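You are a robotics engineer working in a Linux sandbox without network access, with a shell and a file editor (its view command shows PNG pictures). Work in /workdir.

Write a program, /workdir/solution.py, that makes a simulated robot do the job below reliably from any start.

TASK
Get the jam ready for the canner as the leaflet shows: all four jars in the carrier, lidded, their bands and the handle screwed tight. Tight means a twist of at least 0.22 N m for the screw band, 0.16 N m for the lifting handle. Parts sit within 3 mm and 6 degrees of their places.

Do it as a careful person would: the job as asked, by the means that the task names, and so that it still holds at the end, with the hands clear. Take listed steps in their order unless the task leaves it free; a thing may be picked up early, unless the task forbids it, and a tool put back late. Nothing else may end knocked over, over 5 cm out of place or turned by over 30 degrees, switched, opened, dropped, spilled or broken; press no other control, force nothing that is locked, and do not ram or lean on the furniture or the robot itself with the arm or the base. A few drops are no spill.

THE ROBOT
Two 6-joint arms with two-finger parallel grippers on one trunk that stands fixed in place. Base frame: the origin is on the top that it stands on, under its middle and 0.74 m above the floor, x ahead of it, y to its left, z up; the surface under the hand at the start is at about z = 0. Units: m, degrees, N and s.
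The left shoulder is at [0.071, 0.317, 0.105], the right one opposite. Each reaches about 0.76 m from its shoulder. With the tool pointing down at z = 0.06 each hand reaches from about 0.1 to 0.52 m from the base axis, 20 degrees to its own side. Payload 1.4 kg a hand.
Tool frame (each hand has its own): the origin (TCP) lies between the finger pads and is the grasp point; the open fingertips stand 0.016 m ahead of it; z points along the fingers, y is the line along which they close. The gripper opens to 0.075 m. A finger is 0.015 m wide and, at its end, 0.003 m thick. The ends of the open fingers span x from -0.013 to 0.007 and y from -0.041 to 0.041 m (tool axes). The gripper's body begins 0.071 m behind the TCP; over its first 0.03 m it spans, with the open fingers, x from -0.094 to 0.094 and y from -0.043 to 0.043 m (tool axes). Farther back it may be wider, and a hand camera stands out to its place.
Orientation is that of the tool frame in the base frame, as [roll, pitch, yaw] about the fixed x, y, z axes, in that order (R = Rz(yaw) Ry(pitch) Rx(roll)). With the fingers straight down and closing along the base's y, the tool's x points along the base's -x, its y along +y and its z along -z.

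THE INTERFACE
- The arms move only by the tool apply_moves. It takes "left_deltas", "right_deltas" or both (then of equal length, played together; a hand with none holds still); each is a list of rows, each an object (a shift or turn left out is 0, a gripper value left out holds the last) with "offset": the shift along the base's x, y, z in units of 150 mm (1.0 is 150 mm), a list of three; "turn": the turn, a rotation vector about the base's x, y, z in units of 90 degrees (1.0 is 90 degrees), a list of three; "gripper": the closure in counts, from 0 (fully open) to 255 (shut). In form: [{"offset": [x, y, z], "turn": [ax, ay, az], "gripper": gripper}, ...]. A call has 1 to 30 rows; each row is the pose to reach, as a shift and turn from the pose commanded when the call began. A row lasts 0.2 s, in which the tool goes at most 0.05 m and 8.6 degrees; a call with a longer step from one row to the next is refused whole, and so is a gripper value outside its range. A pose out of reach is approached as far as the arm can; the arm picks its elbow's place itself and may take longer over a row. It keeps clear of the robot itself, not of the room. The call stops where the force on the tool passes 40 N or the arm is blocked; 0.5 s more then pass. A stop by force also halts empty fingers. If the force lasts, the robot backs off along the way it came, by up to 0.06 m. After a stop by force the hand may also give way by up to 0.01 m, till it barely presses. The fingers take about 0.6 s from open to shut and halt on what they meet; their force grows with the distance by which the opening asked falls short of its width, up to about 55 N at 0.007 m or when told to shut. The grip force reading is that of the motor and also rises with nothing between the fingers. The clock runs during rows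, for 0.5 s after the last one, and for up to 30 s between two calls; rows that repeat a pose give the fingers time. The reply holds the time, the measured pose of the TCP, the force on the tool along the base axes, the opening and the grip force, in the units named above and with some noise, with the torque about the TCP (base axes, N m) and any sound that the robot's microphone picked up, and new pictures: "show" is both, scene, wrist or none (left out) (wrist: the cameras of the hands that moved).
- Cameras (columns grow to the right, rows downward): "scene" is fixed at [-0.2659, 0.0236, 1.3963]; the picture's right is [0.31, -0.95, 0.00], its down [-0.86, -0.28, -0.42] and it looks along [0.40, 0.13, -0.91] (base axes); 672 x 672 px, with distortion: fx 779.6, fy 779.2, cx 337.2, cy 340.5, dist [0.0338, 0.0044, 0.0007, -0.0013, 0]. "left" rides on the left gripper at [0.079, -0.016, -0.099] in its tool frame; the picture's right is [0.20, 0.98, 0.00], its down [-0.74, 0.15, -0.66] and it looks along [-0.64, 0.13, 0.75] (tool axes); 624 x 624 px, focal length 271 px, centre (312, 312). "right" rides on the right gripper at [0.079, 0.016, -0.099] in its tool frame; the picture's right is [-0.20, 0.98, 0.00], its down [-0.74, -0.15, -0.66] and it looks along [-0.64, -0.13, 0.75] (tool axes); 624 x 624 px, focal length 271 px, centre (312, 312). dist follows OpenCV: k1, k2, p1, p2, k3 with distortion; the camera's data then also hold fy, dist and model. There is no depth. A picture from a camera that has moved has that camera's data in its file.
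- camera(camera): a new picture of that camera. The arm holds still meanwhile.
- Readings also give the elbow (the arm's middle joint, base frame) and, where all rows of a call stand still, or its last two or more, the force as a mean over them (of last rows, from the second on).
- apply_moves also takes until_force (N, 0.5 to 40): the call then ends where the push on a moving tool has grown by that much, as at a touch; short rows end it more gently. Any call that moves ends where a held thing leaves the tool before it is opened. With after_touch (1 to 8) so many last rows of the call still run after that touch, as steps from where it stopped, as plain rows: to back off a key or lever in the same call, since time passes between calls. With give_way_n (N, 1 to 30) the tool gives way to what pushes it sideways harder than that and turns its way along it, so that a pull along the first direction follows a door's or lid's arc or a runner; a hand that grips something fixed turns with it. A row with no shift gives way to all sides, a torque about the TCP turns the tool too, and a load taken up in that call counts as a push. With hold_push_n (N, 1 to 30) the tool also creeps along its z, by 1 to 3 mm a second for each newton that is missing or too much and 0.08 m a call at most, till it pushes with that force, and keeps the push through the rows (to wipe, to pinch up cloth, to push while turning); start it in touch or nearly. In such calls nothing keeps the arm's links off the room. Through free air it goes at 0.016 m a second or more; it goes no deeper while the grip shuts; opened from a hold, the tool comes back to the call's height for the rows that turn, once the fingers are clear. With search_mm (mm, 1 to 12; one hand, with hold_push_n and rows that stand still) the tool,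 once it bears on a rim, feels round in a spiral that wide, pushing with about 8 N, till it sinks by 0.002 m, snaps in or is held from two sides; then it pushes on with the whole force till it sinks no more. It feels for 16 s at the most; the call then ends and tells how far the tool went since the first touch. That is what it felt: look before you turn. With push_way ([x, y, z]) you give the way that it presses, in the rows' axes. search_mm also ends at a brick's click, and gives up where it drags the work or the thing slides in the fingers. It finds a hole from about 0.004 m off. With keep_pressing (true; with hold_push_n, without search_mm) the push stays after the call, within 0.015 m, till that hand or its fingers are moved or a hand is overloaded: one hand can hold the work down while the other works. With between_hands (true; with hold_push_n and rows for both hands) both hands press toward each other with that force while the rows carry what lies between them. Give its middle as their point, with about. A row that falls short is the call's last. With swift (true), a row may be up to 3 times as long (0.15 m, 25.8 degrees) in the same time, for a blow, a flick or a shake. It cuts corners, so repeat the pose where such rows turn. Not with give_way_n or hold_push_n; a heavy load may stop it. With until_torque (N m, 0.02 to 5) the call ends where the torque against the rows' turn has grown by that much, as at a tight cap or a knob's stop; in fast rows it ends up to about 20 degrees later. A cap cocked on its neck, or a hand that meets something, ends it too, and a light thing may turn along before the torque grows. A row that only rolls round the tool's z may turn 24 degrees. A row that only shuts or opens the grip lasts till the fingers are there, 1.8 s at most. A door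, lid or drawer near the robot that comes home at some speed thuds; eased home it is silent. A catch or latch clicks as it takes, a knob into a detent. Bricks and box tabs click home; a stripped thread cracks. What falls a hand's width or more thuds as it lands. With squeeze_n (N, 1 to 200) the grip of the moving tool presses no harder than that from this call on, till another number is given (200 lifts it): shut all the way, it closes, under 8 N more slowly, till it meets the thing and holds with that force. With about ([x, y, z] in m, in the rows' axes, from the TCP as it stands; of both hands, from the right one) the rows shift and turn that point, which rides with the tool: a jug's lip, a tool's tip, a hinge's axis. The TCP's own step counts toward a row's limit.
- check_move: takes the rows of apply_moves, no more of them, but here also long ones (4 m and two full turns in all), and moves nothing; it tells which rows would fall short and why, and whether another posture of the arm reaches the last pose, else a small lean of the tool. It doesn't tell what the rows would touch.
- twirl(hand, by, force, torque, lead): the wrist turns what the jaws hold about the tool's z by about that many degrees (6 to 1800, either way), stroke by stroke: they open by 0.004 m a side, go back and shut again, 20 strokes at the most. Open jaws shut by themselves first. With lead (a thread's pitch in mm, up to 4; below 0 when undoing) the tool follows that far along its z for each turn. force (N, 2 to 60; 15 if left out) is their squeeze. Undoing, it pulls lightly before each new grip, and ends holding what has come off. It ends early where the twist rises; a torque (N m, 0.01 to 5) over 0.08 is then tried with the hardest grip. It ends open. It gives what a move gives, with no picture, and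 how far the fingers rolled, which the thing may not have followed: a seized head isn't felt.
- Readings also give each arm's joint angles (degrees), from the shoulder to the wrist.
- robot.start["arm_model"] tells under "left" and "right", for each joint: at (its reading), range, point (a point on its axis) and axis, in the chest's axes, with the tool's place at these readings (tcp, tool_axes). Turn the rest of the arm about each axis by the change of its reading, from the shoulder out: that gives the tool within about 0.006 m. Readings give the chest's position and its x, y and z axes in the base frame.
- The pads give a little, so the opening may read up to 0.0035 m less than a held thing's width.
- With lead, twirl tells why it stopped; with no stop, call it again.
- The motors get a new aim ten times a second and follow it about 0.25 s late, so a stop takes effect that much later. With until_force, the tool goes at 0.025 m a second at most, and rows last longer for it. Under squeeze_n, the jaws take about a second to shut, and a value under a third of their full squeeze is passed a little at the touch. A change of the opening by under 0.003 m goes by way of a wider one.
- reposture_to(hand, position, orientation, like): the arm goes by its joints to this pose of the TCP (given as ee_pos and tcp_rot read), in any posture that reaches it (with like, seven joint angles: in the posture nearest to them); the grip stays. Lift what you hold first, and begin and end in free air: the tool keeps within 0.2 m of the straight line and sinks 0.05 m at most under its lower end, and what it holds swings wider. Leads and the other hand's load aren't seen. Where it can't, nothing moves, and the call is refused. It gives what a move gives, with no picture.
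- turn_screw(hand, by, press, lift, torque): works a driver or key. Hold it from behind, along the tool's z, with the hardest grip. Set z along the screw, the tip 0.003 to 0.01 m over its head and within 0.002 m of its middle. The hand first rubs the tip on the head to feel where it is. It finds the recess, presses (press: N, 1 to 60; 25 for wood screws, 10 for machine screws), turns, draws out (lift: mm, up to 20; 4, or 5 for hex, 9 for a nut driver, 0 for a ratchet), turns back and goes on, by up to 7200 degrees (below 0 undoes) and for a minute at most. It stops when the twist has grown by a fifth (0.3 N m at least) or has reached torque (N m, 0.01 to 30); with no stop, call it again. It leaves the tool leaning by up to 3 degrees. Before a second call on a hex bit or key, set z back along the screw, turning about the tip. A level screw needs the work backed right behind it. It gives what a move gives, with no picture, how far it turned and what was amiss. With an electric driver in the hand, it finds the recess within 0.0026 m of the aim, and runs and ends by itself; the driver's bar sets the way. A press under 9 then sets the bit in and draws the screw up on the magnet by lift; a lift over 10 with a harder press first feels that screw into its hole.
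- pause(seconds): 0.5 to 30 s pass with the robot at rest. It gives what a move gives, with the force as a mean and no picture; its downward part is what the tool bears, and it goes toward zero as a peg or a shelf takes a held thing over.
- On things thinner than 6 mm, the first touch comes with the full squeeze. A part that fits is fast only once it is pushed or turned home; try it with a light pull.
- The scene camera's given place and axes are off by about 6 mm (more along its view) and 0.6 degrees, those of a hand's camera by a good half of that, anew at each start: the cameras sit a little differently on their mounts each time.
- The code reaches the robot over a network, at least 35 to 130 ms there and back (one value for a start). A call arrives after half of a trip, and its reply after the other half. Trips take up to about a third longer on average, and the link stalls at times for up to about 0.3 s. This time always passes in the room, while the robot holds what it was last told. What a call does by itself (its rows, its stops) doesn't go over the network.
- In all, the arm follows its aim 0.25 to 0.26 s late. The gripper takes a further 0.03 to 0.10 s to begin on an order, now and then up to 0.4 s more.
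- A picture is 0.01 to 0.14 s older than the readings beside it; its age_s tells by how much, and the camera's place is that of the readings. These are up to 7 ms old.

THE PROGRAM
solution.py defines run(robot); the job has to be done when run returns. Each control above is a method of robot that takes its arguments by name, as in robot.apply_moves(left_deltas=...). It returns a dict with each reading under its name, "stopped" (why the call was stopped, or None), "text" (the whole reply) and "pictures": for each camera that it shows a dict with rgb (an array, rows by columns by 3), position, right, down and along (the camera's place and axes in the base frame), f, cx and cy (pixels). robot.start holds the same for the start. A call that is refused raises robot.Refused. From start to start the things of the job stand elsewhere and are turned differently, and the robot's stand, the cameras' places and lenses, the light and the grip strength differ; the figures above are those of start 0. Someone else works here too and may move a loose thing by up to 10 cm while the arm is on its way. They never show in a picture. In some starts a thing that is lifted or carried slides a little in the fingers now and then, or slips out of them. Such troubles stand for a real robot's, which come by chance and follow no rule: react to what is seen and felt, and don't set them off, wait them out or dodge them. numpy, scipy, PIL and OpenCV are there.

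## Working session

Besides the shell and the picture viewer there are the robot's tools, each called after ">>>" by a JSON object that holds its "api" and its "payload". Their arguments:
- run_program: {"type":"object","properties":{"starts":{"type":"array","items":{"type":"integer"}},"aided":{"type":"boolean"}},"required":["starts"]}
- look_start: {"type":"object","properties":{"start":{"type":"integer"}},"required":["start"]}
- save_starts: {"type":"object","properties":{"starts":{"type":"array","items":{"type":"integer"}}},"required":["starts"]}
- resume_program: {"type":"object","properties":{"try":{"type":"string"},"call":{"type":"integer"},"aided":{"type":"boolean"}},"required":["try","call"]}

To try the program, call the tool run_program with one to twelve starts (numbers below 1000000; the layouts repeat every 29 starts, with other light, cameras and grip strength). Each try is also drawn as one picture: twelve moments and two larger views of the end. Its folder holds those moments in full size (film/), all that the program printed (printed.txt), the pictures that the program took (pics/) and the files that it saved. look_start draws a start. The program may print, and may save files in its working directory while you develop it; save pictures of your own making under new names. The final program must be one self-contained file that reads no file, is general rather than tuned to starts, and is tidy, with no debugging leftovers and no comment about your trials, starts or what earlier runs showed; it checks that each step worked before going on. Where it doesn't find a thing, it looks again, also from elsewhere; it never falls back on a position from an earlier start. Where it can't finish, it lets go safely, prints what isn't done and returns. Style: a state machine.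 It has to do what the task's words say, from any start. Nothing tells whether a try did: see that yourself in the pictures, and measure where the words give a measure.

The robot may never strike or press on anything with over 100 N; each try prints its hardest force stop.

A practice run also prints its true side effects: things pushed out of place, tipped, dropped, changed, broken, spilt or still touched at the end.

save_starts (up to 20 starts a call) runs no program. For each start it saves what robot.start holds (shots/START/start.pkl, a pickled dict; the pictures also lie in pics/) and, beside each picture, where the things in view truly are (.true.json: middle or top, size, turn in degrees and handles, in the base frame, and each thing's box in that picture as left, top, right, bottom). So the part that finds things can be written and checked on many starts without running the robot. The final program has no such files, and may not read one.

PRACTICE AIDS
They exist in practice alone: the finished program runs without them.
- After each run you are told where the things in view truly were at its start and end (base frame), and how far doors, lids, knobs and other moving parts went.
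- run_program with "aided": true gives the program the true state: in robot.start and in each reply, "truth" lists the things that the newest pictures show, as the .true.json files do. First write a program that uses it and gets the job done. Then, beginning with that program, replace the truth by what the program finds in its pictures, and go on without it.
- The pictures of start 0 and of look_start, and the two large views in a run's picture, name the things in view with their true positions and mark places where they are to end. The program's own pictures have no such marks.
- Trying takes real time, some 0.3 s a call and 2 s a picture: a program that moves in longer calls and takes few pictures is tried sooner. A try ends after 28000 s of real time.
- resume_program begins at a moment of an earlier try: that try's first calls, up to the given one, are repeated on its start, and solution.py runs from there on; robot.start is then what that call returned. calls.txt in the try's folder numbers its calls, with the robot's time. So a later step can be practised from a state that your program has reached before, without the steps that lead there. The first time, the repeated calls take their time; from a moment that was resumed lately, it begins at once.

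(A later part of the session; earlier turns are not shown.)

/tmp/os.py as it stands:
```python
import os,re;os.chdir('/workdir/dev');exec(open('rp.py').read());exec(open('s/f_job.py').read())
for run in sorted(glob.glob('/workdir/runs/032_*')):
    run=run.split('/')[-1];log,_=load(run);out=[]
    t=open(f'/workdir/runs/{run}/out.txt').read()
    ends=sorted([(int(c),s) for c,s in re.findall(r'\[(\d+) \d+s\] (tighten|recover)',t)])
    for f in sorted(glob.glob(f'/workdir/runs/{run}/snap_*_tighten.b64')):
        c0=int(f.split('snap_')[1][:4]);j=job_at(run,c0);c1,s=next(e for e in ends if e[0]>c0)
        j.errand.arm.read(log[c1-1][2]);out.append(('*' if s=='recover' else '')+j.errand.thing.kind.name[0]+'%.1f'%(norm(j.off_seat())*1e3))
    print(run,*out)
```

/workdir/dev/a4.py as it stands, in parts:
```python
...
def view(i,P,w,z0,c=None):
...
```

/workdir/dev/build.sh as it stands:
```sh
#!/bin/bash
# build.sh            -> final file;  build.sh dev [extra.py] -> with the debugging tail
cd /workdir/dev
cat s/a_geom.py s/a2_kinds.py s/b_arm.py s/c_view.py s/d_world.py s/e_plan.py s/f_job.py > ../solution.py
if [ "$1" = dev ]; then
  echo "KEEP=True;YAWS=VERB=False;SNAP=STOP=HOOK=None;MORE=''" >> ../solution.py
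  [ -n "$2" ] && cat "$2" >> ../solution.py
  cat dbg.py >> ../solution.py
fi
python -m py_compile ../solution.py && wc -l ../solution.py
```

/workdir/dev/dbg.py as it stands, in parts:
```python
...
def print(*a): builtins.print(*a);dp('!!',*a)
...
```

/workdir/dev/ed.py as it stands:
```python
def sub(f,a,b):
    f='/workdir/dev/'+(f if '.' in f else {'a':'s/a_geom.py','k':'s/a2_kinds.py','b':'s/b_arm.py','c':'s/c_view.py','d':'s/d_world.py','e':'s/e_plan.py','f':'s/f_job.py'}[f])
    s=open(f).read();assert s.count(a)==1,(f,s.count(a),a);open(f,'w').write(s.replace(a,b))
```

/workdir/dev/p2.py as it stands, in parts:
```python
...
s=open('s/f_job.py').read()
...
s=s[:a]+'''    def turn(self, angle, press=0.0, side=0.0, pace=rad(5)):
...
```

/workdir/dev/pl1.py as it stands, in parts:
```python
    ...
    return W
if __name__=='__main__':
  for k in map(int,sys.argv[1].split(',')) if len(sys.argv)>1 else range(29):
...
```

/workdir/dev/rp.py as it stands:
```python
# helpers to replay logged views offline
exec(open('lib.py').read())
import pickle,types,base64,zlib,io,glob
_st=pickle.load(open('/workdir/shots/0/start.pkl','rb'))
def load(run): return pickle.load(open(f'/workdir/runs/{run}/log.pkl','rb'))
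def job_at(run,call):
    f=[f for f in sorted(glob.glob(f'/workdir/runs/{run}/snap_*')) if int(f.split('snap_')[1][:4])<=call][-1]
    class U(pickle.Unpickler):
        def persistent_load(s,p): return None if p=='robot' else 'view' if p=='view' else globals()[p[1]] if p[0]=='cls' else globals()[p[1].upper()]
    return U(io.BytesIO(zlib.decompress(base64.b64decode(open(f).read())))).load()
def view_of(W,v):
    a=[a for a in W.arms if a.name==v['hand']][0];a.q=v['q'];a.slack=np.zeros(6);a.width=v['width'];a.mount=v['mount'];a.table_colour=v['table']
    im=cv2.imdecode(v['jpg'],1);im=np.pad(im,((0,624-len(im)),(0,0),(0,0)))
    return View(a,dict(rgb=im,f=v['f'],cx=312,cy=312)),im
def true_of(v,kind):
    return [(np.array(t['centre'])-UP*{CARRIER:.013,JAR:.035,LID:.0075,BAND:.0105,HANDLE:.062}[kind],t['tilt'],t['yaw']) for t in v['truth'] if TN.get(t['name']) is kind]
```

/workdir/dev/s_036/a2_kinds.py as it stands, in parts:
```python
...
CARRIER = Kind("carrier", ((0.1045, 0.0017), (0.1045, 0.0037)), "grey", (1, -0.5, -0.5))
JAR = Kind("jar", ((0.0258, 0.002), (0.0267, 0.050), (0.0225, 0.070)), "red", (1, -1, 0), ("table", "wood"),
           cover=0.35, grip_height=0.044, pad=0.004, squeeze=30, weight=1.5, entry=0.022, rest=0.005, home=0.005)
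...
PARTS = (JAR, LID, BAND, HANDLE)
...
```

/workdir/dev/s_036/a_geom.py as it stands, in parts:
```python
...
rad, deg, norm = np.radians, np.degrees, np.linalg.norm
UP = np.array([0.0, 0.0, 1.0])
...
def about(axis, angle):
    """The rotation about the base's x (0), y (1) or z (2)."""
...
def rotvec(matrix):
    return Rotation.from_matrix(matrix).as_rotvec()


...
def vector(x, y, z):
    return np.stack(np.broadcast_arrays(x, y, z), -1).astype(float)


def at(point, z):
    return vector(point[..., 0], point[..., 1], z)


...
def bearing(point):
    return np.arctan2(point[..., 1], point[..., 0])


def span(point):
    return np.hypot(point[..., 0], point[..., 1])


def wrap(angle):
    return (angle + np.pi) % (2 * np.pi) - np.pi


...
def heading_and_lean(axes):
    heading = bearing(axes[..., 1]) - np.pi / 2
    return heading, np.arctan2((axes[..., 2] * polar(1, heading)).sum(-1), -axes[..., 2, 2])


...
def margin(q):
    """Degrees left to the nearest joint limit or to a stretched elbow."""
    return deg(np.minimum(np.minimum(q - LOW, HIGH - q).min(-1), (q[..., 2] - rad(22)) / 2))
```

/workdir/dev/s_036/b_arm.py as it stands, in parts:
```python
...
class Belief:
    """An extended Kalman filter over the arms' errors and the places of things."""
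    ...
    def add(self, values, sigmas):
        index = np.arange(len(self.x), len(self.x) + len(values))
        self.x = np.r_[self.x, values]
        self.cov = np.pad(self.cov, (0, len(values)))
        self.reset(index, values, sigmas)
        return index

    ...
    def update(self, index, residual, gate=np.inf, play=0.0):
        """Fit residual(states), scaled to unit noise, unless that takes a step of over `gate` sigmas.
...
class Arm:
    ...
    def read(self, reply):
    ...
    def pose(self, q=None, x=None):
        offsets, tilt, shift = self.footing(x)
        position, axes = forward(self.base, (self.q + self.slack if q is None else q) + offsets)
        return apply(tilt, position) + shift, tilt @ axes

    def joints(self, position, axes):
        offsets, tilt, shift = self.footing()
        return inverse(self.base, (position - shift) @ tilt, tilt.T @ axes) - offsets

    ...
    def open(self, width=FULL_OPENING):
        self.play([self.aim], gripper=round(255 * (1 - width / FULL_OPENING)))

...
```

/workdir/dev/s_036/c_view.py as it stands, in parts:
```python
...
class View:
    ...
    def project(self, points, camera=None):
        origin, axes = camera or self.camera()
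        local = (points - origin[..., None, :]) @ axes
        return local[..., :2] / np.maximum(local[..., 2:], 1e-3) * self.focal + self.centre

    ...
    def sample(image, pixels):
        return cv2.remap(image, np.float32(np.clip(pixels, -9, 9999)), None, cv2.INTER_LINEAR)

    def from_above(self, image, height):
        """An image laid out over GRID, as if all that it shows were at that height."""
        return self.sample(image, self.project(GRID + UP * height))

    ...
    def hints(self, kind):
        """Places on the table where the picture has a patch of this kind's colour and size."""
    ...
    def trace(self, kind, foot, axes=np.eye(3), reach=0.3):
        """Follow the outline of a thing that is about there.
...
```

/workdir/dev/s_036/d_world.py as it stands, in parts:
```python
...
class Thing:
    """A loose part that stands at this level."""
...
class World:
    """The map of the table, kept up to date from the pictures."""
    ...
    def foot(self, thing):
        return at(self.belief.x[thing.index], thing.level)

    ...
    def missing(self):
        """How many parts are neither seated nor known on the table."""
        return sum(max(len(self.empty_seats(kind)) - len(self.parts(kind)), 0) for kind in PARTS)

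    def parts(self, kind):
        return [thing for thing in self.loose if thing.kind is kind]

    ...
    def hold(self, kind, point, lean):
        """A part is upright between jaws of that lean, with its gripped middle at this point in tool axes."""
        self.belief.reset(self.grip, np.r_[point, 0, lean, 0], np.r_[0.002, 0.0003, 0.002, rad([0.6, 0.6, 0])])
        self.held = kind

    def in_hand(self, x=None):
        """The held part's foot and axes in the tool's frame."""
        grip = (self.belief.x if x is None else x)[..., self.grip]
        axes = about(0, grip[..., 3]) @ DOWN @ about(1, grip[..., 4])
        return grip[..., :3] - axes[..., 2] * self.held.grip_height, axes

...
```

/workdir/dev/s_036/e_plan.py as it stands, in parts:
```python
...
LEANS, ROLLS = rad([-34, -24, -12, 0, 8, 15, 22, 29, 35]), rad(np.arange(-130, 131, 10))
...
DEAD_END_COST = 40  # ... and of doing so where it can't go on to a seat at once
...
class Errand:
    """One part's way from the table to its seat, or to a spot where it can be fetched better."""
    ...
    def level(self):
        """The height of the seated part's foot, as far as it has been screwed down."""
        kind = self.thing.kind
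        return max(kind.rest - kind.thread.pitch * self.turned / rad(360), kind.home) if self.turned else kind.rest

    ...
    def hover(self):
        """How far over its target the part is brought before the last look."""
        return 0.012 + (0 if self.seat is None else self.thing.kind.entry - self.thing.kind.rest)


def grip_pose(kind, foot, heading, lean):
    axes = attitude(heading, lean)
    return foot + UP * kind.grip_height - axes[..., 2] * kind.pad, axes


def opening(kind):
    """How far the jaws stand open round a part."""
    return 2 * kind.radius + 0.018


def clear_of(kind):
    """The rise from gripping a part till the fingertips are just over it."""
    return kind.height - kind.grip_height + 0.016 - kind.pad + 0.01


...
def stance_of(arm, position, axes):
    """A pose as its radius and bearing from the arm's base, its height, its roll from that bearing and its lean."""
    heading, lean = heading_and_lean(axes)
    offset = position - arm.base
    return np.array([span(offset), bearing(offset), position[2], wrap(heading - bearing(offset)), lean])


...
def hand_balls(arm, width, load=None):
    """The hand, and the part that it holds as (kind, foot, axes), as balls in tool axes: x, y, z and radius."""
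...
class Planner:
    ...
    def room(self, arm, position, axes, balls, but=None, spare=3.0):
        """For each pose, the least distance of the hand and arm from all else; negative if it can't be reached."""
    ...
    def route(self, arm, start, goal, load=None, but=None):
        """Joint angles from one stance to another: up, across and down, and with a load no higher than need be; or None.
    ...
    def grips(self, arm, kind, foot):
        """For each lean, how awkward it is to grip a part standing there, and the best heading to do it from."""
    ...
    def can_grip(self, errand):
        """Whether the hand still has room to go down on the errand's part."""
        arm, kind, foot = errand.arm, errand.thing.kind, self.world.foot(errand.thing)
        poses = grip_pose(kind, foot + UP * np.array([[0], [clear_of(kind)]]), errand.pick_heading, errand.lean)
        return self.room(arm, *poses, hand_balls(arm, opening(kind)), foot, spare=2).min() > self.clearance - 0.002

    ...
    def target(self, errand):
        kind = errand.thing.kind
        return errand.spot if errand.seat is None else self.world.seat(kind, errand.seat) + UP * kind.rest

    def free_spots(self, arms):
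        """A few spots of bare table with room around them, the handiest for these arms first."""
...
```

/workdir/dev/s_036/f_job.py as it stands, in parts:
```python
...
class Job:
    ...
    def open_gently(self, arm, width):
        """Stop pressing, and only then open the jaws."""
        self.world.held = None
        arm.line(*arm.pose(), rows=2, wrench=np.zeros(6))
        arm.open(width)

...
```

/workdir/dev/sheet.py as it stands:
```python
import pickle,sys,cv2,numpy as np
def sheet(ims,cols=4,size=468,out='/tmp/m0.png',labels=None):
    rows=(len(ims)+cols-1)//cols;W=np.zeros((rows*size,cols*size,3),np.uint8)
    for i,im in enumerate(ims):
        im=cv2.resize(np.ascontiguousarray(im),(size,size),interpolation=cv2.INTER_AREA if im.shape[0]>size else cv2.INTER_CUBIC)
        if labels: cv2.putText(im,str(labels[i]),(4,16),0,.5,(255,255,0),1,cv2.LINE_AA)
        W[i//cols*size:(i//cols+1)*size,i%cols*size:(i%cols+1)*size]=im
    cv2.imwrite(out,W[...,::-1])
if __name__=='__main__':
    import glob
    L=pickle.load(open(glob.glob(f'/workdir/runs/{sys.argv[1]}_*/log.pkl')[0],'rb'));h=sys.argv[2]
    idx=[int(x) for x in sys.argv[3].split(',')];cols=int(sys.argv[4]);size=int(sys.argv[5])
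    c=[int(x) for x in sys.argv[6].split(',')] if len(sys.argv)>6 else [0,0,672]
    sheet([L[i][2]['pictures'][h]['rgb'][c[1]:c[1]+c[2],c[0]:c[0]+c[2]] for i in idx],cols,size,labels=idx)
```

View /workdir/runs/036_start1032/film.png

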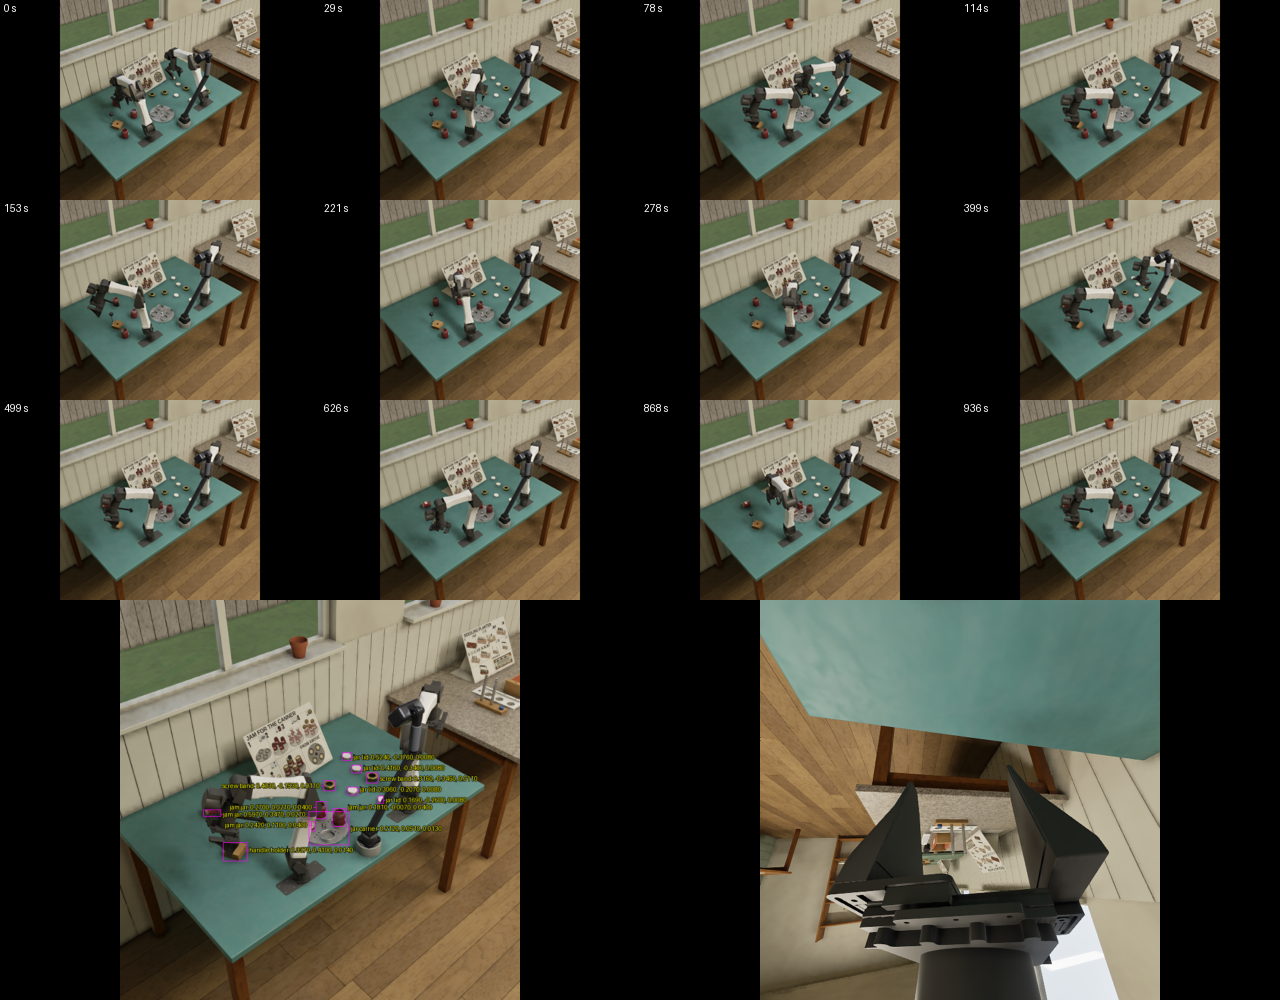

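```bash
cd /workdir/runs; for f in 0[23]*/out.txt; do grep -B8 "left the tool" $f | grep -E "===|!!.*left the tool" | cut -c1-170 | sed "s|^|${f%/*} |"; done | grep -B1 '!!' | grep -v '^--' | cut -c1-200; ls 036_start1032 036_start1032/pics | head -40; ls -d 0[23]*_start* | wc -l
```

```text
024_start4 [55 191s] choose === jar left lean 15 from [273.2 371.2] r225 roll 0 to 2 [255.4 108.2] r274 roll 0 stroke None cost -2.1
024_start4 !! carry: the left arm was stopped: stopped in row 8 (left hand): the held thing left the tool; the commanded pose is now the measured one
031_start18 [60 214s] choose === jar left lean 15 from [301.5 386. ] r256 roll 0 to 0 [415.1 246. ] r359 roll 0 stroke None 0.0 cost -2.0
031_start18 !! carry: the left arm was stopped: stopped in row 8 (left hand): the held thing left the tool; the commanded pose is now the measured one
031_start18 [85 275s] choose === jar left lean 8 from [197.2 291.5] r137 roll 40 to 2 [345.3 133.9] r330 roll 50 stroke None 0.0 cost -1.8
031_start18 !! carry: the left arm was stopped: stopped in row 8 (left hand): the held thing left the tool; the commanded pose is now the measured one
031_start18 [182 520s] choose === lid right lean 15 from [ 345.9 -212.1] r299 roll -50 to None [280.  -4.] r369 roll -50 stroke None 0.0 cost -0.3
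031_start18 !! carry: the right arm was stopped: stopped in row 7 (right hand): the held thing left the tool; the commanded pose is now the measured one
031_start20 [387 964s] choose === band left lean 15 from [265.8  10.8] r355 roll 0 to 0 [329.6 244. ] r275 roll 0 stroke [ 90. -90.  50. -30.] -22 cost -0.8
031_start20 !! carry: the left arm was stopped: stopped in row 9 (left hand): the held thing left the tool; the commanded pose is now the measured one
031_start22 [109 323s] choose === lid left lean 22 from [ 229.  -164.5] r494 roll 0 to 2 [391.7 134.3] r371 roll 0 stroke None 0.0 cost -1.4
031_start22 !! carry: the left arm was stopped: stopped in row 8 (left hand): the held thing left the tool; the commanded pose is now the measured one
032_start12 [121 349s] choose === lid left lean 15 from [409.8  95.9] r405 roll 50 to 2 [309.9 270.2] r252 roll 50 stroke None 0.0 cost -2.0
032_start12 !! carry: the left arm was stopped: stopped in row 16 (left hand): the held thing left the tool; the commanded pose is now the measured one
032_start12 [202 542s] choose === lid left lean 8 from [310.5  11. ] r382 roll 0 to 1 [334.9 360.7] r282 roll 0 stroke None 0.0 cost -1.5
032_start12 !! carry: the left arm was stopped: stopped in row 17 (left hand): the held thing left the tool; the commanded pose is now the measured one
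036_start1032:
calls.txt
film
film.png
pics
printed.txt
solution.py

036_start1032/pics:
000_left.json
000_left.png
000_right.json
000_right.png
000_scene.json
000_scene.png
011_left.json
011_left.png
012_left.json
012_left.png
014_left.json
014_left.png
015_left.json
015_left.png
017_left.json
017_left.png
018_left.json
018_left.png
025_right.json
025_right.png
026_right.json
026_right.png
028_right.json
028_right.png
029_right.json
029_right.png
031_right.json
031_right.png
032_right.json
032_right.png
034_right.json
75
```

```bash
cd /workdir/runs/036_start1032; cat printed.txt; ls pics | grep png | tr '\n' ' '; echo; sed -n 40,62p calls.txt | tr '\n' ';'; cat pics/056_left.json 2>/dev/null | head -c 900; cat /workdir/dev/vs.py; cat /workdir/dev/lib.py
```

```text
carry: the left arm was stopped: stopped in row 12 (left hand): the held thing left the tool; the commanded pose is now the measured one
No jar is in sight and within reach.
No jar is in sight and within reach.
No jar is in sight and within reach.
Not done: 1 jar(s) not in place, 4 lid(s) not in place, 4 band(s) not in place, 1 handle(s) not in place
000_left.png 000_right.png 000_scene.png 011_left.png 012_left.png 014_left.png 015_left.png 017_left.png 018_left.png 025_right.png 026_right.png 028_right.png 029_right.png 031_right.png 032_right.png 034_right.png 035_right.png 037_right.png 038_right.png 040_right.png 044_left.png 046_left.png 047_left.png 049_left.png 050_left.png 052_left.png 056_left.png 057_left.png 061_left.png 064_left.png 076_left.png 079_left.png 080_left.png 091_left.png 093_left.png 102_left.png 106_left.png 107_left.png 111_left.png 113_left.png 120_left.png 124_left.png 125_left.png 130_left.png 137_left.png 138_left.png 141_left.png 142_left.png 143_left.png 144_left.png 145_left.png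 147_left.png 150_right.png 151_right.png 153_right.png 154_right.png 155_right.png 156_right.png 159_right.png 160_right.png 161_right.png 162_right.png 163_right.png 165_right.png 168_left.png 169_left.png 170_left.png 172_left.png 173_left.png 174_left.png 178_left.png 179_left.png 180_left.png 181_left.png 182_left.png 183_left.png 187_right.png 188_right.png 189_right.png 190_right.png 191_right.png 192_right.png 195_right.png 196_right.png 197_right.png 198_right.png 199_right.png 201_right.png 204_left.png 205_left.png 206_left.png 207_left.png 209_left.png 210_left.png 212_left.png 213_left.png 214_left.png 215_left.png 216_left.png 218_left.png 221_right.png 222_right.png 223_right.png 224_right.png 225_right.png 227_right.png 229_right.png 230_right.png 231_right.png 232_right.png 233_right.png 234_right.png 238_left.png 239_left.png 240_left.png 241_left.png 242_left.png 243_left.png 246_left.png 247_left.png 248_left.png 249_left.png 250_left.png 251_left.png 254_right.png 255_right.png 257_right.png 258_right.png 259_right.png 260_right.png 262_right.png 263_right.png 264_right.png 265_right.png 267_right.png 268_right.png 271_left.png 272_left.png 273_left.png 274_left.png 275_left.png 276_left.png 280_left.png 281_left.png 282_left.png 283_left.png 284_left.png 285_left.png 288_right.png 289_right.png 290_right.png 292_right.png 293_right.png 294_right.png 
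40 164.9 s apply_moves;41 166.7 s apply_moves;42 168.9 s apply_moves;43 174.2 s apply_moves;44 175.0 s apply_moves;45 176.5 s apply_moves;46 178.5 s apply_moves;47 180.6 s apply_moves;48 182.5 s apply_moves;49 184.6 s apply_moves;50 186.6 s apply_moves;51 187.8 s apply_moves;52 190.0 s apply_moves;53 191.4 s apply_moves;54 192.4 s apply_moves;55 195.2 s apply_moves;56 200.2 s apply_moves;57 205.1 s apply_moves;58 207.9 s apply_moves;59 210.7 s apply_moves;60 212.7 s apply_moves;61 214.7 s apply_moves;62 216.7 s apply_moves;{"position": [0.2377, 0.254, 0.2412], "right": [0.0149, 0.9971, -0.0758], "down": [0.5984, 0.0518, 0.7994], "along": [0.8011, -0.0573, -0.5959], "f": 270.7, "cx": 312.0, "cy": 312.0, "age_s": 0.031}# vs.py run_start call,call,... cols size : contact sheet of logged views
import pickle,sys,cv2,numpy as np
from sheet import sheet
L,V=pickle.load(open(f'/workdir/runs/{sys.argv[1]}/log.pkl','rb'))
want=sys.argv[2].split(',')
S=[v for v in V if str(v['call']) in want or v['state'] in want]
ims=[np.pad(cv2.imdecode(v['jpg'],1),((0,184),(0,0),(0,0))) for v in S][:int(sys.argv[5]) if len(sys.argv)>5 else 99]
cols=int(sys.argv[3]);size=int(sys.argv[4]);h=size*440//624
W=np.zeros(((len(ims)+cols-1)//cols*h,cols*size,3),np.uint8)
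for i,(im,v) in enumerate(zip(ims,S)):
    im=cv2.resize(im[:440],(size,h),interpolation=cv2.INTER_AREA if size<624 else cv2.INTER_CUBIC);cv2.putText(im,f"{v['call']} {v['state']}",(4,14),0,.45,(255,255,0),1,cv2.LINE_AA)
    W[i//cols*h:(i//cols+1)*h,i%cols*size:(i%cols+1)*size]=im
cv2.imwrite('/tmp/m0.png',W[...,::-1])
import glob,os
for f in sorted(glob.glob('/workdir/dev/s/*.py'),key=lambda f:os.path.basename(f).replace('a_geom','a0')): exec(compile(open(f).read(),f,'exec'))
np.set_printoptions(precision=2,suppress=True,linewidth=190)
TN={'jar carrier':CARRIER,'jam jar':JAR,'jar lid':LID,'screw band':BAND,'lifting handle':HANDLE}
```

```bash
cd /workdir/runs/036_start1032/pics; python - <<'P'
import cv2,numpy as np,json,glob
T=np.array([.597,.347,.027]);ims=[]
for f in sorted(glob.glob('*_left.png')):
    n=int(f[:3])
    if n<125: continue
    c=json.load(open(f[:-3]+'json'));d=T-np.array(c['position']);z=d@c['along']
    u,v=312+c['f']*d@c['right']/z,312+c['f']*(d@c['down'])/z
    u=312+c['f']*(d@np.array(c['right']))/z
    if z>0 and 30<u<590 and 20<v<400 and np.linalg.norm(d)<.55:
        im=np.pad(cv2.imread(f),((80,80),(80,80),(0,0)))[int(v):int(v)+160,int(u):int(u)+160]
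        im=cv2.resize(im,(320,320),interpolation=cv2.INTER_CUBIC);cv2.putText(im,f'{n} {np.linalg.norm(d):.2f}',(4,14),0,.5,(0,255,255),1);ims.append(im)
print(len(ims));ims=ims[:12];ims+=[ims[0]*0]*(12-len(ims))
cv2.imwrite('/tmp/m0.png',np.vstack([np.hstack(ims[i:i+4]) for i in (0,4,8)]))
P
```

```text
19
```

View /tmp/m0.png

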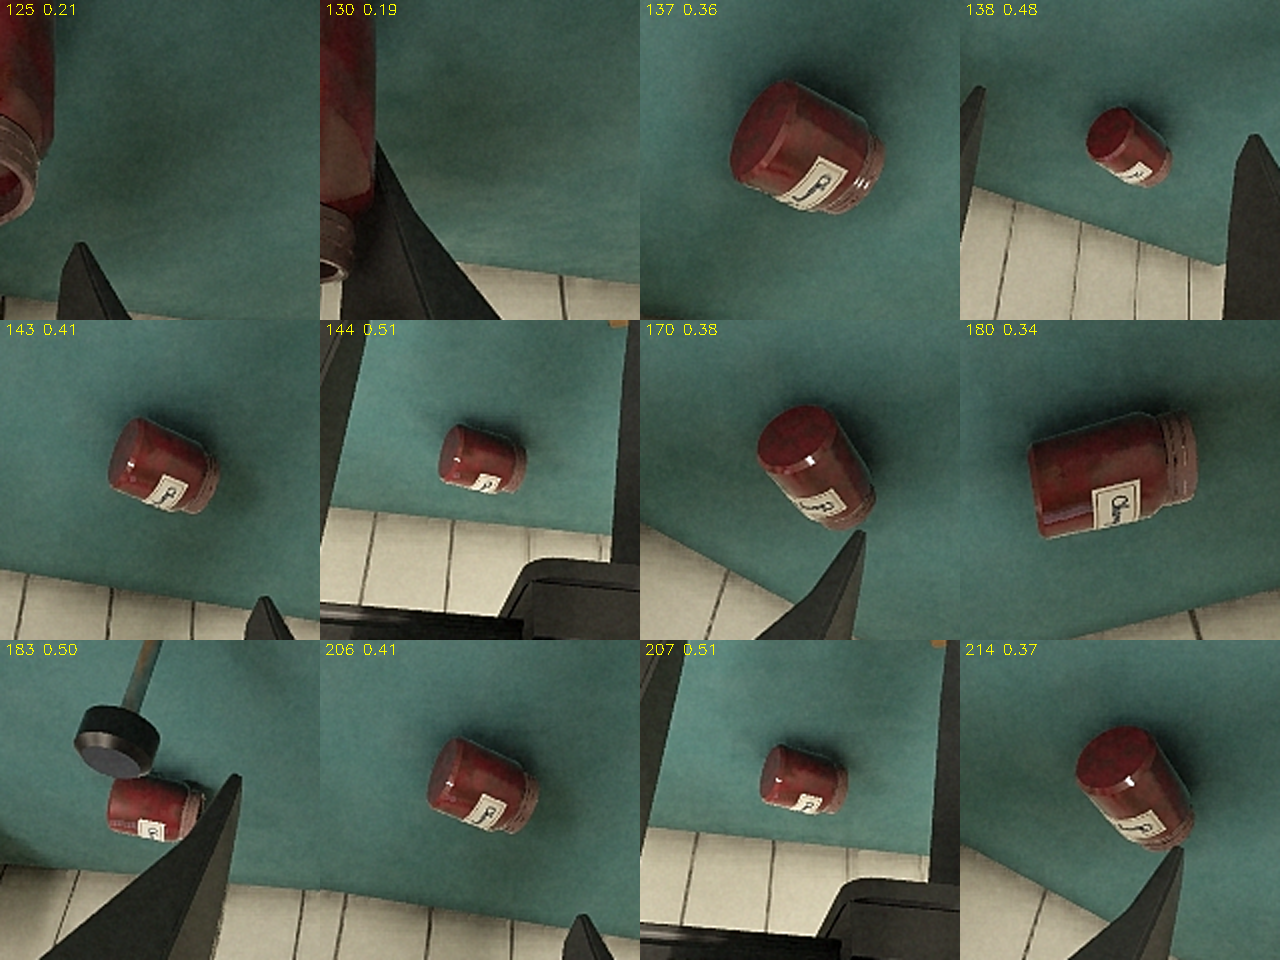

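```bash
cd /workdir/dev; python - <<'P'
from ed import sub
# kinds
sub('k','''    home: float = 0         # ... and where it is at the end
''','''    home: float = 0         # ... and where it is at the end
    topple: float = 0       # how far it is tipped when it has fallen over
''')
sub('k','weight=1.5, entry=0.022, rest=0.005, home=0.005)','weight=1.5, entry=0.022, rest=0.005, home=0.005, topple=rad(90))')
sub('k','entry=0.026, rest=0.022, home=0.018,\n','entry=0.026, rest=0.022, home=0.018, topple=rad(85),\n')
sub('k','''        return max(height for _, height in self.rings)
''','''        return max(height for _, height in self.rings)

    def fallen(self, place):
        """Its foot and axes when it lies on its side, from the x and y of its gripped middle and the way that it points."""
        axes = about(2, place[..., 2]) @ about(1, self.topple)
        return at(place, self.radius) - axes[..., 2] * self.grip_height, axes
''')
# seeing
sub('c','''    def hints(self, kind):''','''    def hints(self, kind, fallen=False):''')
sub('c','''self.from_above(np.float32(mask), height) for _, height in kind.rings], 0)''','''self.from_above(np.float32(mask), kind.radius if fallen else height) for _, height in kind.rings], 0)''')
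sub('c','''    def misses(self, marks,''','''    def trace_fallen(self, kind, point):
        """The place of a part that lies on its side about there, and how clearly it is seen; or None."""
        for _ in range(3):
            places = vector(point[0], point[1], rad(np.arange(0, 360, 2)))
            feet, axes = kind.fallen(places)
            spines = self.project(feet[:, None] + axes[:, None, :, 2] * np.linspace(0.005, kind.height - 0.005, 20)[:, None])
            bare = self.sample(1 - self.clear + self.colours["table"], spines).mean(1)
            traces = [(*traced, way) for way in bare.reshape(20, 9).argmin(1) + 9 * np.arange(20)
                      if (traced := self.trace(kind, feet[way], axes[way]))]
            if not traces:
                return None
            marks, share, way = max(traces, key=lambda trace: trace[1] - bare[trace[2]])
            fit = Belief()
            fit.update(fit.add(places[way], [0.02, 0.02, 0.1]), lambda x: self.misses(marks, *kind.fallen(x), self.camera(), 0))
            point = fit.x
        return point, share - bare[way]

    def misses(self, marks,''')
# world
sub('d','''    """A loose part that stands at this level."""
''','''    """A loose part that stands at this level. A fallen one points some way, and its level is as if it stood."""
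''')
sub('d','''    seen_in: View = None

''','''    seen_in: View = None
    pointing: float = None

    def tip(self, heading):
        """How far it is tipped toward that heading."""
        return 0.0 if self.pointing is None else np.copysign(self.kind.topple, np.cos(self.pointing - heading))

''')
sub('d','''        self.loose, self.seated = [], {kind: set() for kind in PARTS}
''','''        self.lost = set()       # the kinds of which a part may have fallen over
        self.loose, self.seated = [], {kind: set() for kind in PARTS}
''')
sub('d','''    def centre(self):''','''    def pose(self, thing):
        if thing.pointing is None:
            return self.foot(thing), np.eye(3)
        return thing.kind.fallen(at(self.foot(thing), thing.pointing))

    def centre(self):''')
sub('d','''    def find_parts(self, view, kind):
        known, taken = self.parts(kind), []
        places = [foot for foot in [*map(self.foot, known), *view.hints(kind)]
                  if norm(foot - view.camera()[0]) < 0.5 and span(foot - self.centre()) > CARRIER.radius
                  and min(span(foot), *(span(foot - arm.base) for arm in self.arms)) > 0.07]
''','''    def worth_a_look(self, view, foot):
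        return (norm(foot - view.camera()[0]) < 0.5 and span(foot - self.centre()) > CARRIER.radius
                and min(span(foot), *(span(foot - arm.base) for arm in self.arms)) > 0.07)

    def find_parts(self, view, kind):
        known, taken = [thing for thing in self.parts(kind) if thing.pointing is None], []
        places = [foot for foot in [*map(self.foot, known), *view.hints(kind)] if self.worth_a_look(view, foot)]
''')
sub('d','''    def map_table(self, view):''','''    def find_fallen(self, view, kind):
        for hint in [self.foot(thing) for thing in self.parts(kind) if thing.pointing is not None] + [*view.hints(kind, True)]:
            near = [thing for thing in self.parts(kind) if span(self.foot(thing) - hint) < 0.05]
            thing = next((thing for thing in near if thing.pointing is not None), None)
            if thing and thing.seen_in is view or not self.worth_a_look(view, hint):
                continue
            place, clearness = view.trace_fallen(kind, hint) or (None, 0)
            if clearness > (0.35 if thing else max([0.6] + [other.clearest for other in near])):
                if thing is None:
                    thing = Thing(kind, self.belief.add(place[:2], [0, 0]), level=kind.radius - kind.grip_height)
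                    self.loose = [other for other in self.loose if other not in near] + [thing]
                self.belief.x[thing.index], thing.pointing = place[:2], place[2]
                thing.clearest, thing.seen_in = max(thing.clearest, clearness), view

    def map_table(self, view):''')
sub('d','''            self.find_parts(view, kind)
''','''            self.find_parts(view, kind)
            if kind in self.lost and kind.topple:
                self.find_fallen(view, kind)
''')
sub('d','''        self.hold(thing.kind, point, heading_and_lean(axes)[1])
''','''        heading, lean = heading_and_lean(axes)
        self.hold(thing.kind, point, lean + thing.tip(heading))
''')
sub('d','''        posts = [(*self.foot(thing)[:2], thing.kind.radius, thing.kind.height) for thing in self.loose]
''','''        posts = [(*self.foot(thing)[:2], thing.kind.radius, thing.kind.height) if thing.pointing is None else
                 (*self.foot(thing)[:2], thing.kind.grip_height + 0.005, 2 * thing.kind.radius) for thing in self.loose]
''')
# planning
sub('e','''LIFT = 0.015 ''','''STEEP_LEANS, SIDEWAYS = rad(np.arange(-50, 56, 5)), rad([-90, -80, 80, 90])   # for a part that has fallen over
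LIFT = 0.015 ''')
sub('e','''    lean: float
    pick_heading''','''    lean: float             # of the hand while the part is upright in it
    pick_heading''')
sub('e','''    spot: np.ndarray = None
''','''    spot: np.ndarray = None
    tip: float = 0.0        # how far the part is to lie tipped on the spot
''')
sub('e','''    def run_left(self):''','''    def pick_pose(self, foot):
        return grip_pose(self.thing.kind, foot, self.pick_heading, self.lean - self.thing.tip(self.pick_heading))

    def run_left(self):''')
sub('e','''    def grips(self, arm, kind, foot):
        """For each lean, how awkward it is to grip a part standing there, and the best heading to do it from."""
        headings = bearing(foot - arm.base) + ROLLS
        position, axes = grip_pose(kind, foot + UP * np.array([0, clear_of(kind)])[:, None, None, None], headings, LEANS[:, None])
        spare = margin(arm.joints(position, axes)).min(0)
        least = self.room(arm, position, axes, hand_balls(arm, opening(kind)), foot).min(0) if spare.max() > 3 else spare * 0
        costs = (4 * np.clip(1 - least / 0.02, 0, 1) ** 2 + 3 * np.clip(1 - spare / 16, 0, 1)
                 + 0.4 * (ROLLS - self.liked_roll) ** 2 + 5 * (LEANS[:, None] - rad(15)) ** 2)
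        costs[(least < self.clearance) | (spare < 4.3)] = np.inf
''','''    def grips(self, arm, kind, foot, leans=LEANS, rolls=ROLLS):
        """For each lean, how awkward it is to grip a part standing there, and the best heading to do it from."""
        headings, balls = bearing(foot - arm.base) + rolls, hand_balls(arm, opening(kind))
        position, axes = grip_pose(kind, foot + UP * np.array([0, clear_of(kind)])[:, None, None, None], headings, leans[:, None])
        spare, body = margin(arm.joints(position, axes)).min(0), balls[balls[:, 2] < -0.05]
        least = self.room(arm, position, axes, balls, foot).min(0) if spare.max() > 3 else spare * 0
        over_table = position[0, ..., 2] + (axes[..., 2, :] @ body[:, :3].T - body[:, 3]).min(-1)
        costs = (4 * np.clip(1 - least / 0.02, 0, 1) ** 2 + 3 * np.clip(1 - spare / 16, 0, 1)
                 + 0.4 * (rolls - self.liked_roll) ** 2 + 5 * (leans[:, None] - rad(15)) ** 2)
        costs[(least < self.clearance) | (spare < 4.3) | (over_table < 0.012)] = np.inf
''')
sub('e','''        poses = grip_pose(kind, foot + UP * np.array([[0], [clear_of(kind)]]), errand.pick_heading, errand.lean)
''','''        poses = errand.pick_pose(foot + UP * np.array([[0], [clear_of(kind)]]))
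''')
sub('e','''                errands += [errand] if np.isfinite(errand.cost) else []
        for errand in sorted(errands, key=lambda errand: errand.cost)[:24]:
            arm, kind, source = errand.arm, errand.thing.kind, self.world.foot(errand.thing)
            position, axes = grip_pose(kind, source, errand.pick_heading, errand.lean)
            over = grip_pose(kind, self.target(errand) + UP * errand.hover(), errand.place_heading, errand.lean)
            if self.route(arm, stance_of(arm, position + UP * LIFT, axes), stance_of(arm, *over),
                          (kind, axes.T @ (source - position), axes.T), source) is not None:
                return errand
        return None
''','''                errands.append(errand)
        return self.cheapest_with_route(errands)

    def cheapest_with_route(self, errands):
        for errand in sorted((errand for errand in errands if np.isfinite(errand.cost)), key=lambda errand: errand.cost)[:24]:
            arm, kind, source = errand.arm, errand.thing.kind, self.world.foot(errand.thing)
            (position, axes), (foot, turn) = errand.pick_pose(source), self.world.pose(errand.thing)
            over = grip_pose(kind, self.target(errand) + UP * errand.hover(), errand.place_heading, errand.lean - errand.tip)
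            if self.route(arm, stance_of(arm, position + UP * LIFT, axes), stance_of(arm, *over),
                          (kind, axes.T @ (foot - position), axes.T @ turn), source) is not None:
                return errand
        return None

    def rescue(self, thing):
        """The errand that stands a fallen part up or else lays it down across an arm's reach, for the next one; or None."""
        kind, source, errands = thing.kind, self.world.foot(thing), []
        for arm, heading in product(self.world.arms, thing.pointing + np.array([0, np.pi])):
            picks = self.grips(arm, kind, source, STEEP_LEANS, wrap(np.array([heading]) - bearing(source - arm.base)))[0]
            leans = STEEP_LEANS + thing.tip(heading)
            for tip, rolls, cost in ((0.0, ROLLS, 0), (thing.tip(heading), SIDEWAYS, DEAD_END_COST)) if picks.min() < np.inf else ():
                for spot in self.free_spots([arm], kind.grip_height + 0.01 if tip else 0.05):
                    spot = at(spot, thing.level if tip else 0)
                    costs, headings = self.grips(arm, kind, spot, leans - tip, rolls)
                    best = (picks + costs).argmin()
                    errands.append(Errand(arm, thing, leans[best], heading, headings[best], spot=spot, tip=tip,
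                                          cost=cost + picks[best] + costs[best] + self.setbacks[kind, arm, leans[best]]))
        return self.cheapest_with_route(errands)
''')
sub('e','def free_spots(self, arms):','def free_spots(self, arms, room=0.045):')
sub('e','usable = (gaps > 0.045)','usable = (gaps > room)')
sub('e','''        things, arms = self.world.parts(kind), self.world.arms
''','''        things, arms = [thing for thing in self.world.parts(kind) if thing.pointing is None], self.world.arms
        for thing in self.world.parts(kind):
            if thing.pointing is not None and (rescue := self.rescue(thing)):
                return rescue
''')
# job
sub('f','''        """The tool's pose that has the held part upright with its foot there, and turned on clockwise by that much."""
        offset, turn = self.world.in_hand()
        axes = about(2, self.errand.place_heading - turned) @ turn.T
        return foot - axes @ offset, axes
''','''        """The tool's pose that has the held part with its foot there, and turned on clockwise by that much."""
        (offset, turn), height = self.world.in_hand(), self.world.held.grip_height
        axes = about(2, self.errand.place_heading - turned) @ about(1, self.errand.tip) @ turn.T
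        return foot + UP * height - axes @ (offset + turn[:, 2] * height), axes
''')
sub('f','''            if not self.world.missing():
                break
''','''            if not self.world.missing():
                break
            self.world.lost.update(PARTS)
''')
sub('f','''        planned = world.foot(thing)
        arm.open''','''        planned, planned_axes = world.foot(thing), world.pose(thing)[1]
        arm.open''')
sub('f','''            position, axes = grip_pose(kind, foot + UP * clear_of(kind), errand.pick_heading, errand.lean)
            world.belief''','''            position, axes = errand.pick_pose(foot + UP * clear_of(kind))
            world.belief''')
sub('f','''            if span(world.foot(thing) - planned) > 0.012 or not self.planner.can_grip(errand):
''','''            turned = norm(rotvec(world.pose(thing)[1] @ planned_axes.T))
            if span(world.foot(thing) - planned) > 0.012 or turned > rad(9) or not self.planner.can_grip(errand):
''')
sub('f','''        position, axes = grip_pose(kind, world.foot(errand.thing), errand.pick_heading, errand.lean)
''','''        position, axes = errand.pick_pose(world.foot(errand.thing))
''')
sub('f','''        over = grip_pose(kind, self.world.foot(errand.thing) + UP * clear_of(kind), errand.pick_heading, errand.lean)
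''','''        over = errand.pick_pose(self.world.foot(errand.thing) + UP * clear_of(kind))
''')
sub('f','''        self.open_gently(arm, opening(kind))
        if errand.placed and hopeful:
''','''        world.lost.add(kind)
        self.open_gently(arm, opening(kind))
        if errand.placed and hopeful:
''')
P
./build.sh; cat > /tmp/f1.py <<'P'
import os;os.chdir('/workdir/dev');exec(open('pl1.py').read().split("if __name__")[0])
import json,time
W=World(types.SimpleNamespace(start=st));arm=W.arms[0]
class V2(View):
    def camera(s,x=None): return s.cam
d='/workdir/runs/036_start1032/pics/';T=np.array([.597,.347,.027])
for f in sorted(glob.glob(d+'*_left.png')):
    n=int(f[-12:-9])
    if n<125: continue
    c=json.load(open(f[:-3]+'json'));v=V2(arm,dict(rgb=cv2.imread(f)[...,::-1],f=c['f'],cx=312,cy=312));v.cam=np.array(c['position']),np.array([c['right'],c['down'],c['along']]).T
    out='';t0=time.time()
    for h in v.hints(JAR,True):
        if norm(h-v.cam[0])<.5:
            r=v.trace_fallen(JAR,h)
            if r and (r[1]>.2 or span(h-T)<.06): out+=f' | {h[:2]*1e3} {r[0][:2]*1e3} {deg(r[0][2]):.0f} c{r[1]:.2f}'+(' *' if span(h-T)<.06 else '')
    if out: print(n,'%.1fs'%(time.time()-t0),out)
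P
python /tmp/f1.py
```

```text
1658 ../solution.pyTraceback (most recent call last):
  File "/tmp/f1.py", line 1, in <module>
    import os;os.chdir('/workdir/dev');exec(open('pl1.py').read().split("if __name__")[0])
                                       ~~~~^^^^^^^^^^^^^^^^^^^^^^^^^^^^^^^^^^^^^^^^^^^^^^^
  File "<string>", line 3, in <module>
ModuleNotFoundError: No module named 'ds'
```

```bash
cd /workdir/dev; PYTHONPATH=. python /tmp/f1.py
```

```text
Traceback (most recent call last):
  File "/tmp/f1.py", line 1, in <module>
    import os;os.chdir('/workdir/dev');exec(open('pl1.py').read().split("if __name__")[0])
                                       ~~~~^^^^^^^^^^^^^^^^^^^^^^^^^^^^^^^^^^^^^^^^^^^^^^^
  File "<string>", line 2, in <module>
  File "<string>", line 2, in <module>
  File "/workdir/dev/s/a_geom.py", line 13, in <module>
    import cv2
ModuleNotFoundError: No module named 'cv2'
```

```bash
cd /workdir/dev; sed -i '1s/import os;/import os,sys;sys.path.insert(0,"\/workdir\/dev");/' /tmp/f1.py; python /tmp/f1.py
```

```text
125 1.4s  | [640. 280.] [611.09 281.26] 20 c0.50 | [564. 276.] [570.16 274.16] 197 c0.35
130 1.3s  | [560. 276.] [577.39 273.85] 175 c0.23
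137 2.7s  | [588. 332.] [591.   338.87] 249 c0.71 * | [544.  60.] [541.41  69.59] 234 c0.40 | [564.  16.] [563.81  20.46] 38 c0.25
138 1.6s  | [576. 332.] [581.03 352.39] 69 c0.94 * | [540.  76.] [539.55  70.87] 324 c0.29
141 0.9s  | [304.  -8.] [285.25  14.34] 133 c0.46 | [188.   4.] [181.23  -8.91] 121 c0.31 | [248. 116.] [263.56 106.73] 261 c0.21
142 1.3s  | [276.  20.] [268.95  35.93] 115 c0.40 | [540.  72.] [538.53  81.79] 54 c0.38
143 0.8s  | [580. 336.] [585.19 336.3 ] 258 c0.75 * | [544.  52.] [535.87  69.62] 234 c0.40
144 0.8s  | [552. 340.] [566.   351.65] 72 c0.90 *
168 1.9s  | [232. 124.] [241.71 115.65] 103 c0.33 | [304.  12.] [268.53  32.19] 151 c0.46 | [180.   4.] [179.94   0.03] 133 c0.33
169 2.8s  | [288.  36.] [286.28  35.5 ] 19 c0.44 | [260. 144.] [256.44 139.67] 53 c0.46 | [596.  68.] [544.78  74.9 ] 281 c0.33 | [552.  84.] [506.47  63.95] 271 c0.40 | [560.  28.] [510.03  32.83] 269 c0.27 | [528.  48.] [524.74  85.62] 52 c0.38
170 0.3s  | [580. 336.] [580.73 359.83] 79 c0.44 *
172 0.3s  | [560. 356.] [569.68 347.45] 75 c0.43 *
178 1.7s  | [176.   4.] [177.34  -9.63] 93 c0.31 | [280.  -4.] [271.68   5.71] 333 c0.40
179 3.0s  | [140. -60.] [168.33 -24.91] 52 c0.44 | [268.  16.] [259.3   16.18] 89 c0.46 | [260. -16.] [260.37  16.29] 88 c0.46 | [172. -12.] [167.83 -25.38] 52 c0.44
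180 1.8s  | [580. 340.] [591.45 333.5 ] 251 c0.50 * | [252. 100.] [272.77  76.4 ] 135 c0.38 | [268.   8.] [265.87 -44.49] 66 c0.40 | [552.  32.] [540.79  70.76] 219 c0.40
181 1.1s  | [552. 340.] [561.42 338.27] 273 c0.42 * | [252. 112.] [243.54 105.16] 180 c0.21 | [292.  -8.] [277.09  -2.31] 109 c0.29 | [272.  52.] [263.11  90.23] 331 c0.31
204 0.9s  | [304.  -8.] [284.83  14.94] 132 c0.48 | [188.   4.] [181.36  -9.45] 122 c0.25
205 1.4s  | [276.  20.] [272.69  38.26] 54 c0.31 | [552. -84.] [536.68 -77.81] 249 c0.42 | [540.  72.] [539.03  83.26] 46 c0.35 | [556.  20.] [544.15  19.44] 57 c0.21
206 1.1s  | [580. 336.] [585.7  335.44] 260 c0.60 * | [544.  52.] [536.13  69.4 ] 234 c0.40 | [568.   8.] [556.4    8.32] 4 c0.21
207 1.3s  | [264.  80.] [247.61 100.8 ] 218 c0.33 | [552. 340.] [563.34 333.36] 265 c0.88 *
212 2.2s  | [232. 124.] [241.16 115.81] 103 c0.33 | [304.  12.] [285.77  21.3 ] 321 c0.42 | [180.   4.] [181.72  -4.97] 136 c0.31
213 2.7s  | [288.  36.] [270.08  52.91] 143 c0.35 | [260. 144.] [256.23 139.93] 53 c0.48 | [548. -80.] [ 531.13 -104.99] 86 c0.29 | [596.  68.] [574.86  86.23] 349 c0.25 | [548.  84.] [533.01  70.91] 323 c0.44 | [560.  28.] [521.91  53.44] 288 c0.21 | [532.  48.] [507.68  63.12] 270 c0.38
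214 0.3s  | [576. 332.] [582.61 356.75] 140 c0.32 *
215 0.4s  | [560. 356.] [571.65 348.97] 79 c0.48 *
238 2.6s  | [180.   4.] [177.29 -10.74] 92 c0.31 | [280.  -4.] [273.26  11.69] 308 c0.38
239 3.5s  | [140. -60.] [169.69 -29.66] 43 c0.44 | [260. -16.] [269.4   12.62] 71 c0.42 | [268.  12.] [260.43  15.91] 88 c0.46 | [172. -16.] [168.86 -23.52] 55 c0.42
240 1.6s  | [580. 340.] [591.17 334.45] 252 c0.52 * | [268.   8.] [262.97 -47.49] 337 c0.27 | [552.  32.] [561.75  40.67] 16 c0.23
241 1.0s  | [552. 340.] [520.72 345.62] 161 c0.16 * | [252. 112.] [245.15 102.01] 231 c0.21 | [292.  -8.] [278.51  -3.45] 107 c0.31 | [304. -52.] [290.86 -22.88] 88 c0.38
246 0.9s  | [304.  -8.] [288.2   13.91] 134 c0.44 | [208. -44.] [193.14 -22.99] 301 c0.21 | [188.   4.] [192.77 -25.05] 307 c0.44
247 1.5s  | [276.  20.] [264.06  33.23] 126 c0.38 | [548. -84.] [535.77 -70.57] 248 c0.42 | [544.  72.] [530.03  78.43] 75 c0.38 | [556.  20.] [549.41  22.94] 26 c0.21
248 1.3s  | [580. 336.] [584.3  337.03] 253 c0.67 * | [544.  52.] [535.84  69.96] 234 c0.40
249 1.2s  | [260.  88.] [245.4  96.7] 203 c0.40 | [552. 336.] [563.62 331.89] 265 c0.88 *
271 2.2s  | [304.  12.] [272.65  32.34] 145 c0.40 | [180.   4.] [179.91  -1.39] 135 c0.40 | [244. 116.] [241.55 115.9 ] 103 c0.35
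272 3.1s  | [288.  36.] [266.68  31.31] 195 c0.27 | [260. 144.] [256.45 144.82] 27 c0.54 | [552. -80.] [526.92 -75.61] 123 c0.23 | [596.  68.] [538.82  68.89] 325 c0.35 | [548.  84.] [515.91  67.67] 282 c0.38 | [564.  28.] [534.9   67.25] 314 c0.25 | [528.  48.] [510.86  35.57] 271 c0.33
273 0.3s  | [580. 336.] [578.08 355.11] 148 c0.46 *
274 0.6s  | [560. 356.] [570.98 348.97] 82 c0.52 *
280 2.4s  | [244. 108.] [237.46 100.13] 200 c0.21 | [180.   4.] [173.29 -10.78] 100 c0.31 | [284.  -8.] [269.79  28.89] 109 c0.35
281 4.1s  | [140. -60.] [167.24 -23.66] 55 c0.44 | [268.  16.] [259.95  15.91] 88 c0.46 | [260. -16.] [264.6   10.51] 76 c0.40 | [172. -12.] [166.14 -23.57] 56 c0.44
282 2.3s  | [580. 340.] [589.98 333.56] 250 c0.48 * | [252. 100.] [254.74 115.71] 143 c0.23 | [268.   8.] [261.59 -14.14] 188 c0.43 | [552.  32.] [540.66  71.16] 220 c0.40
283 1.3s  | [552. 340.] [555.12 339.08] 268 c0.42 * | [252. 112.] [242.93 105.19] 177 c0.20 | [292. -12.] [290.47 -22.55] 89 c0.38 | [272.  48.] [242.55 102.79] 165 c0.35 | [304. -52.] [288.24 -47.97] 273 c0.38
284 0.8s  | [264. 120.] [259.84 110.42] 36 c0.42
```

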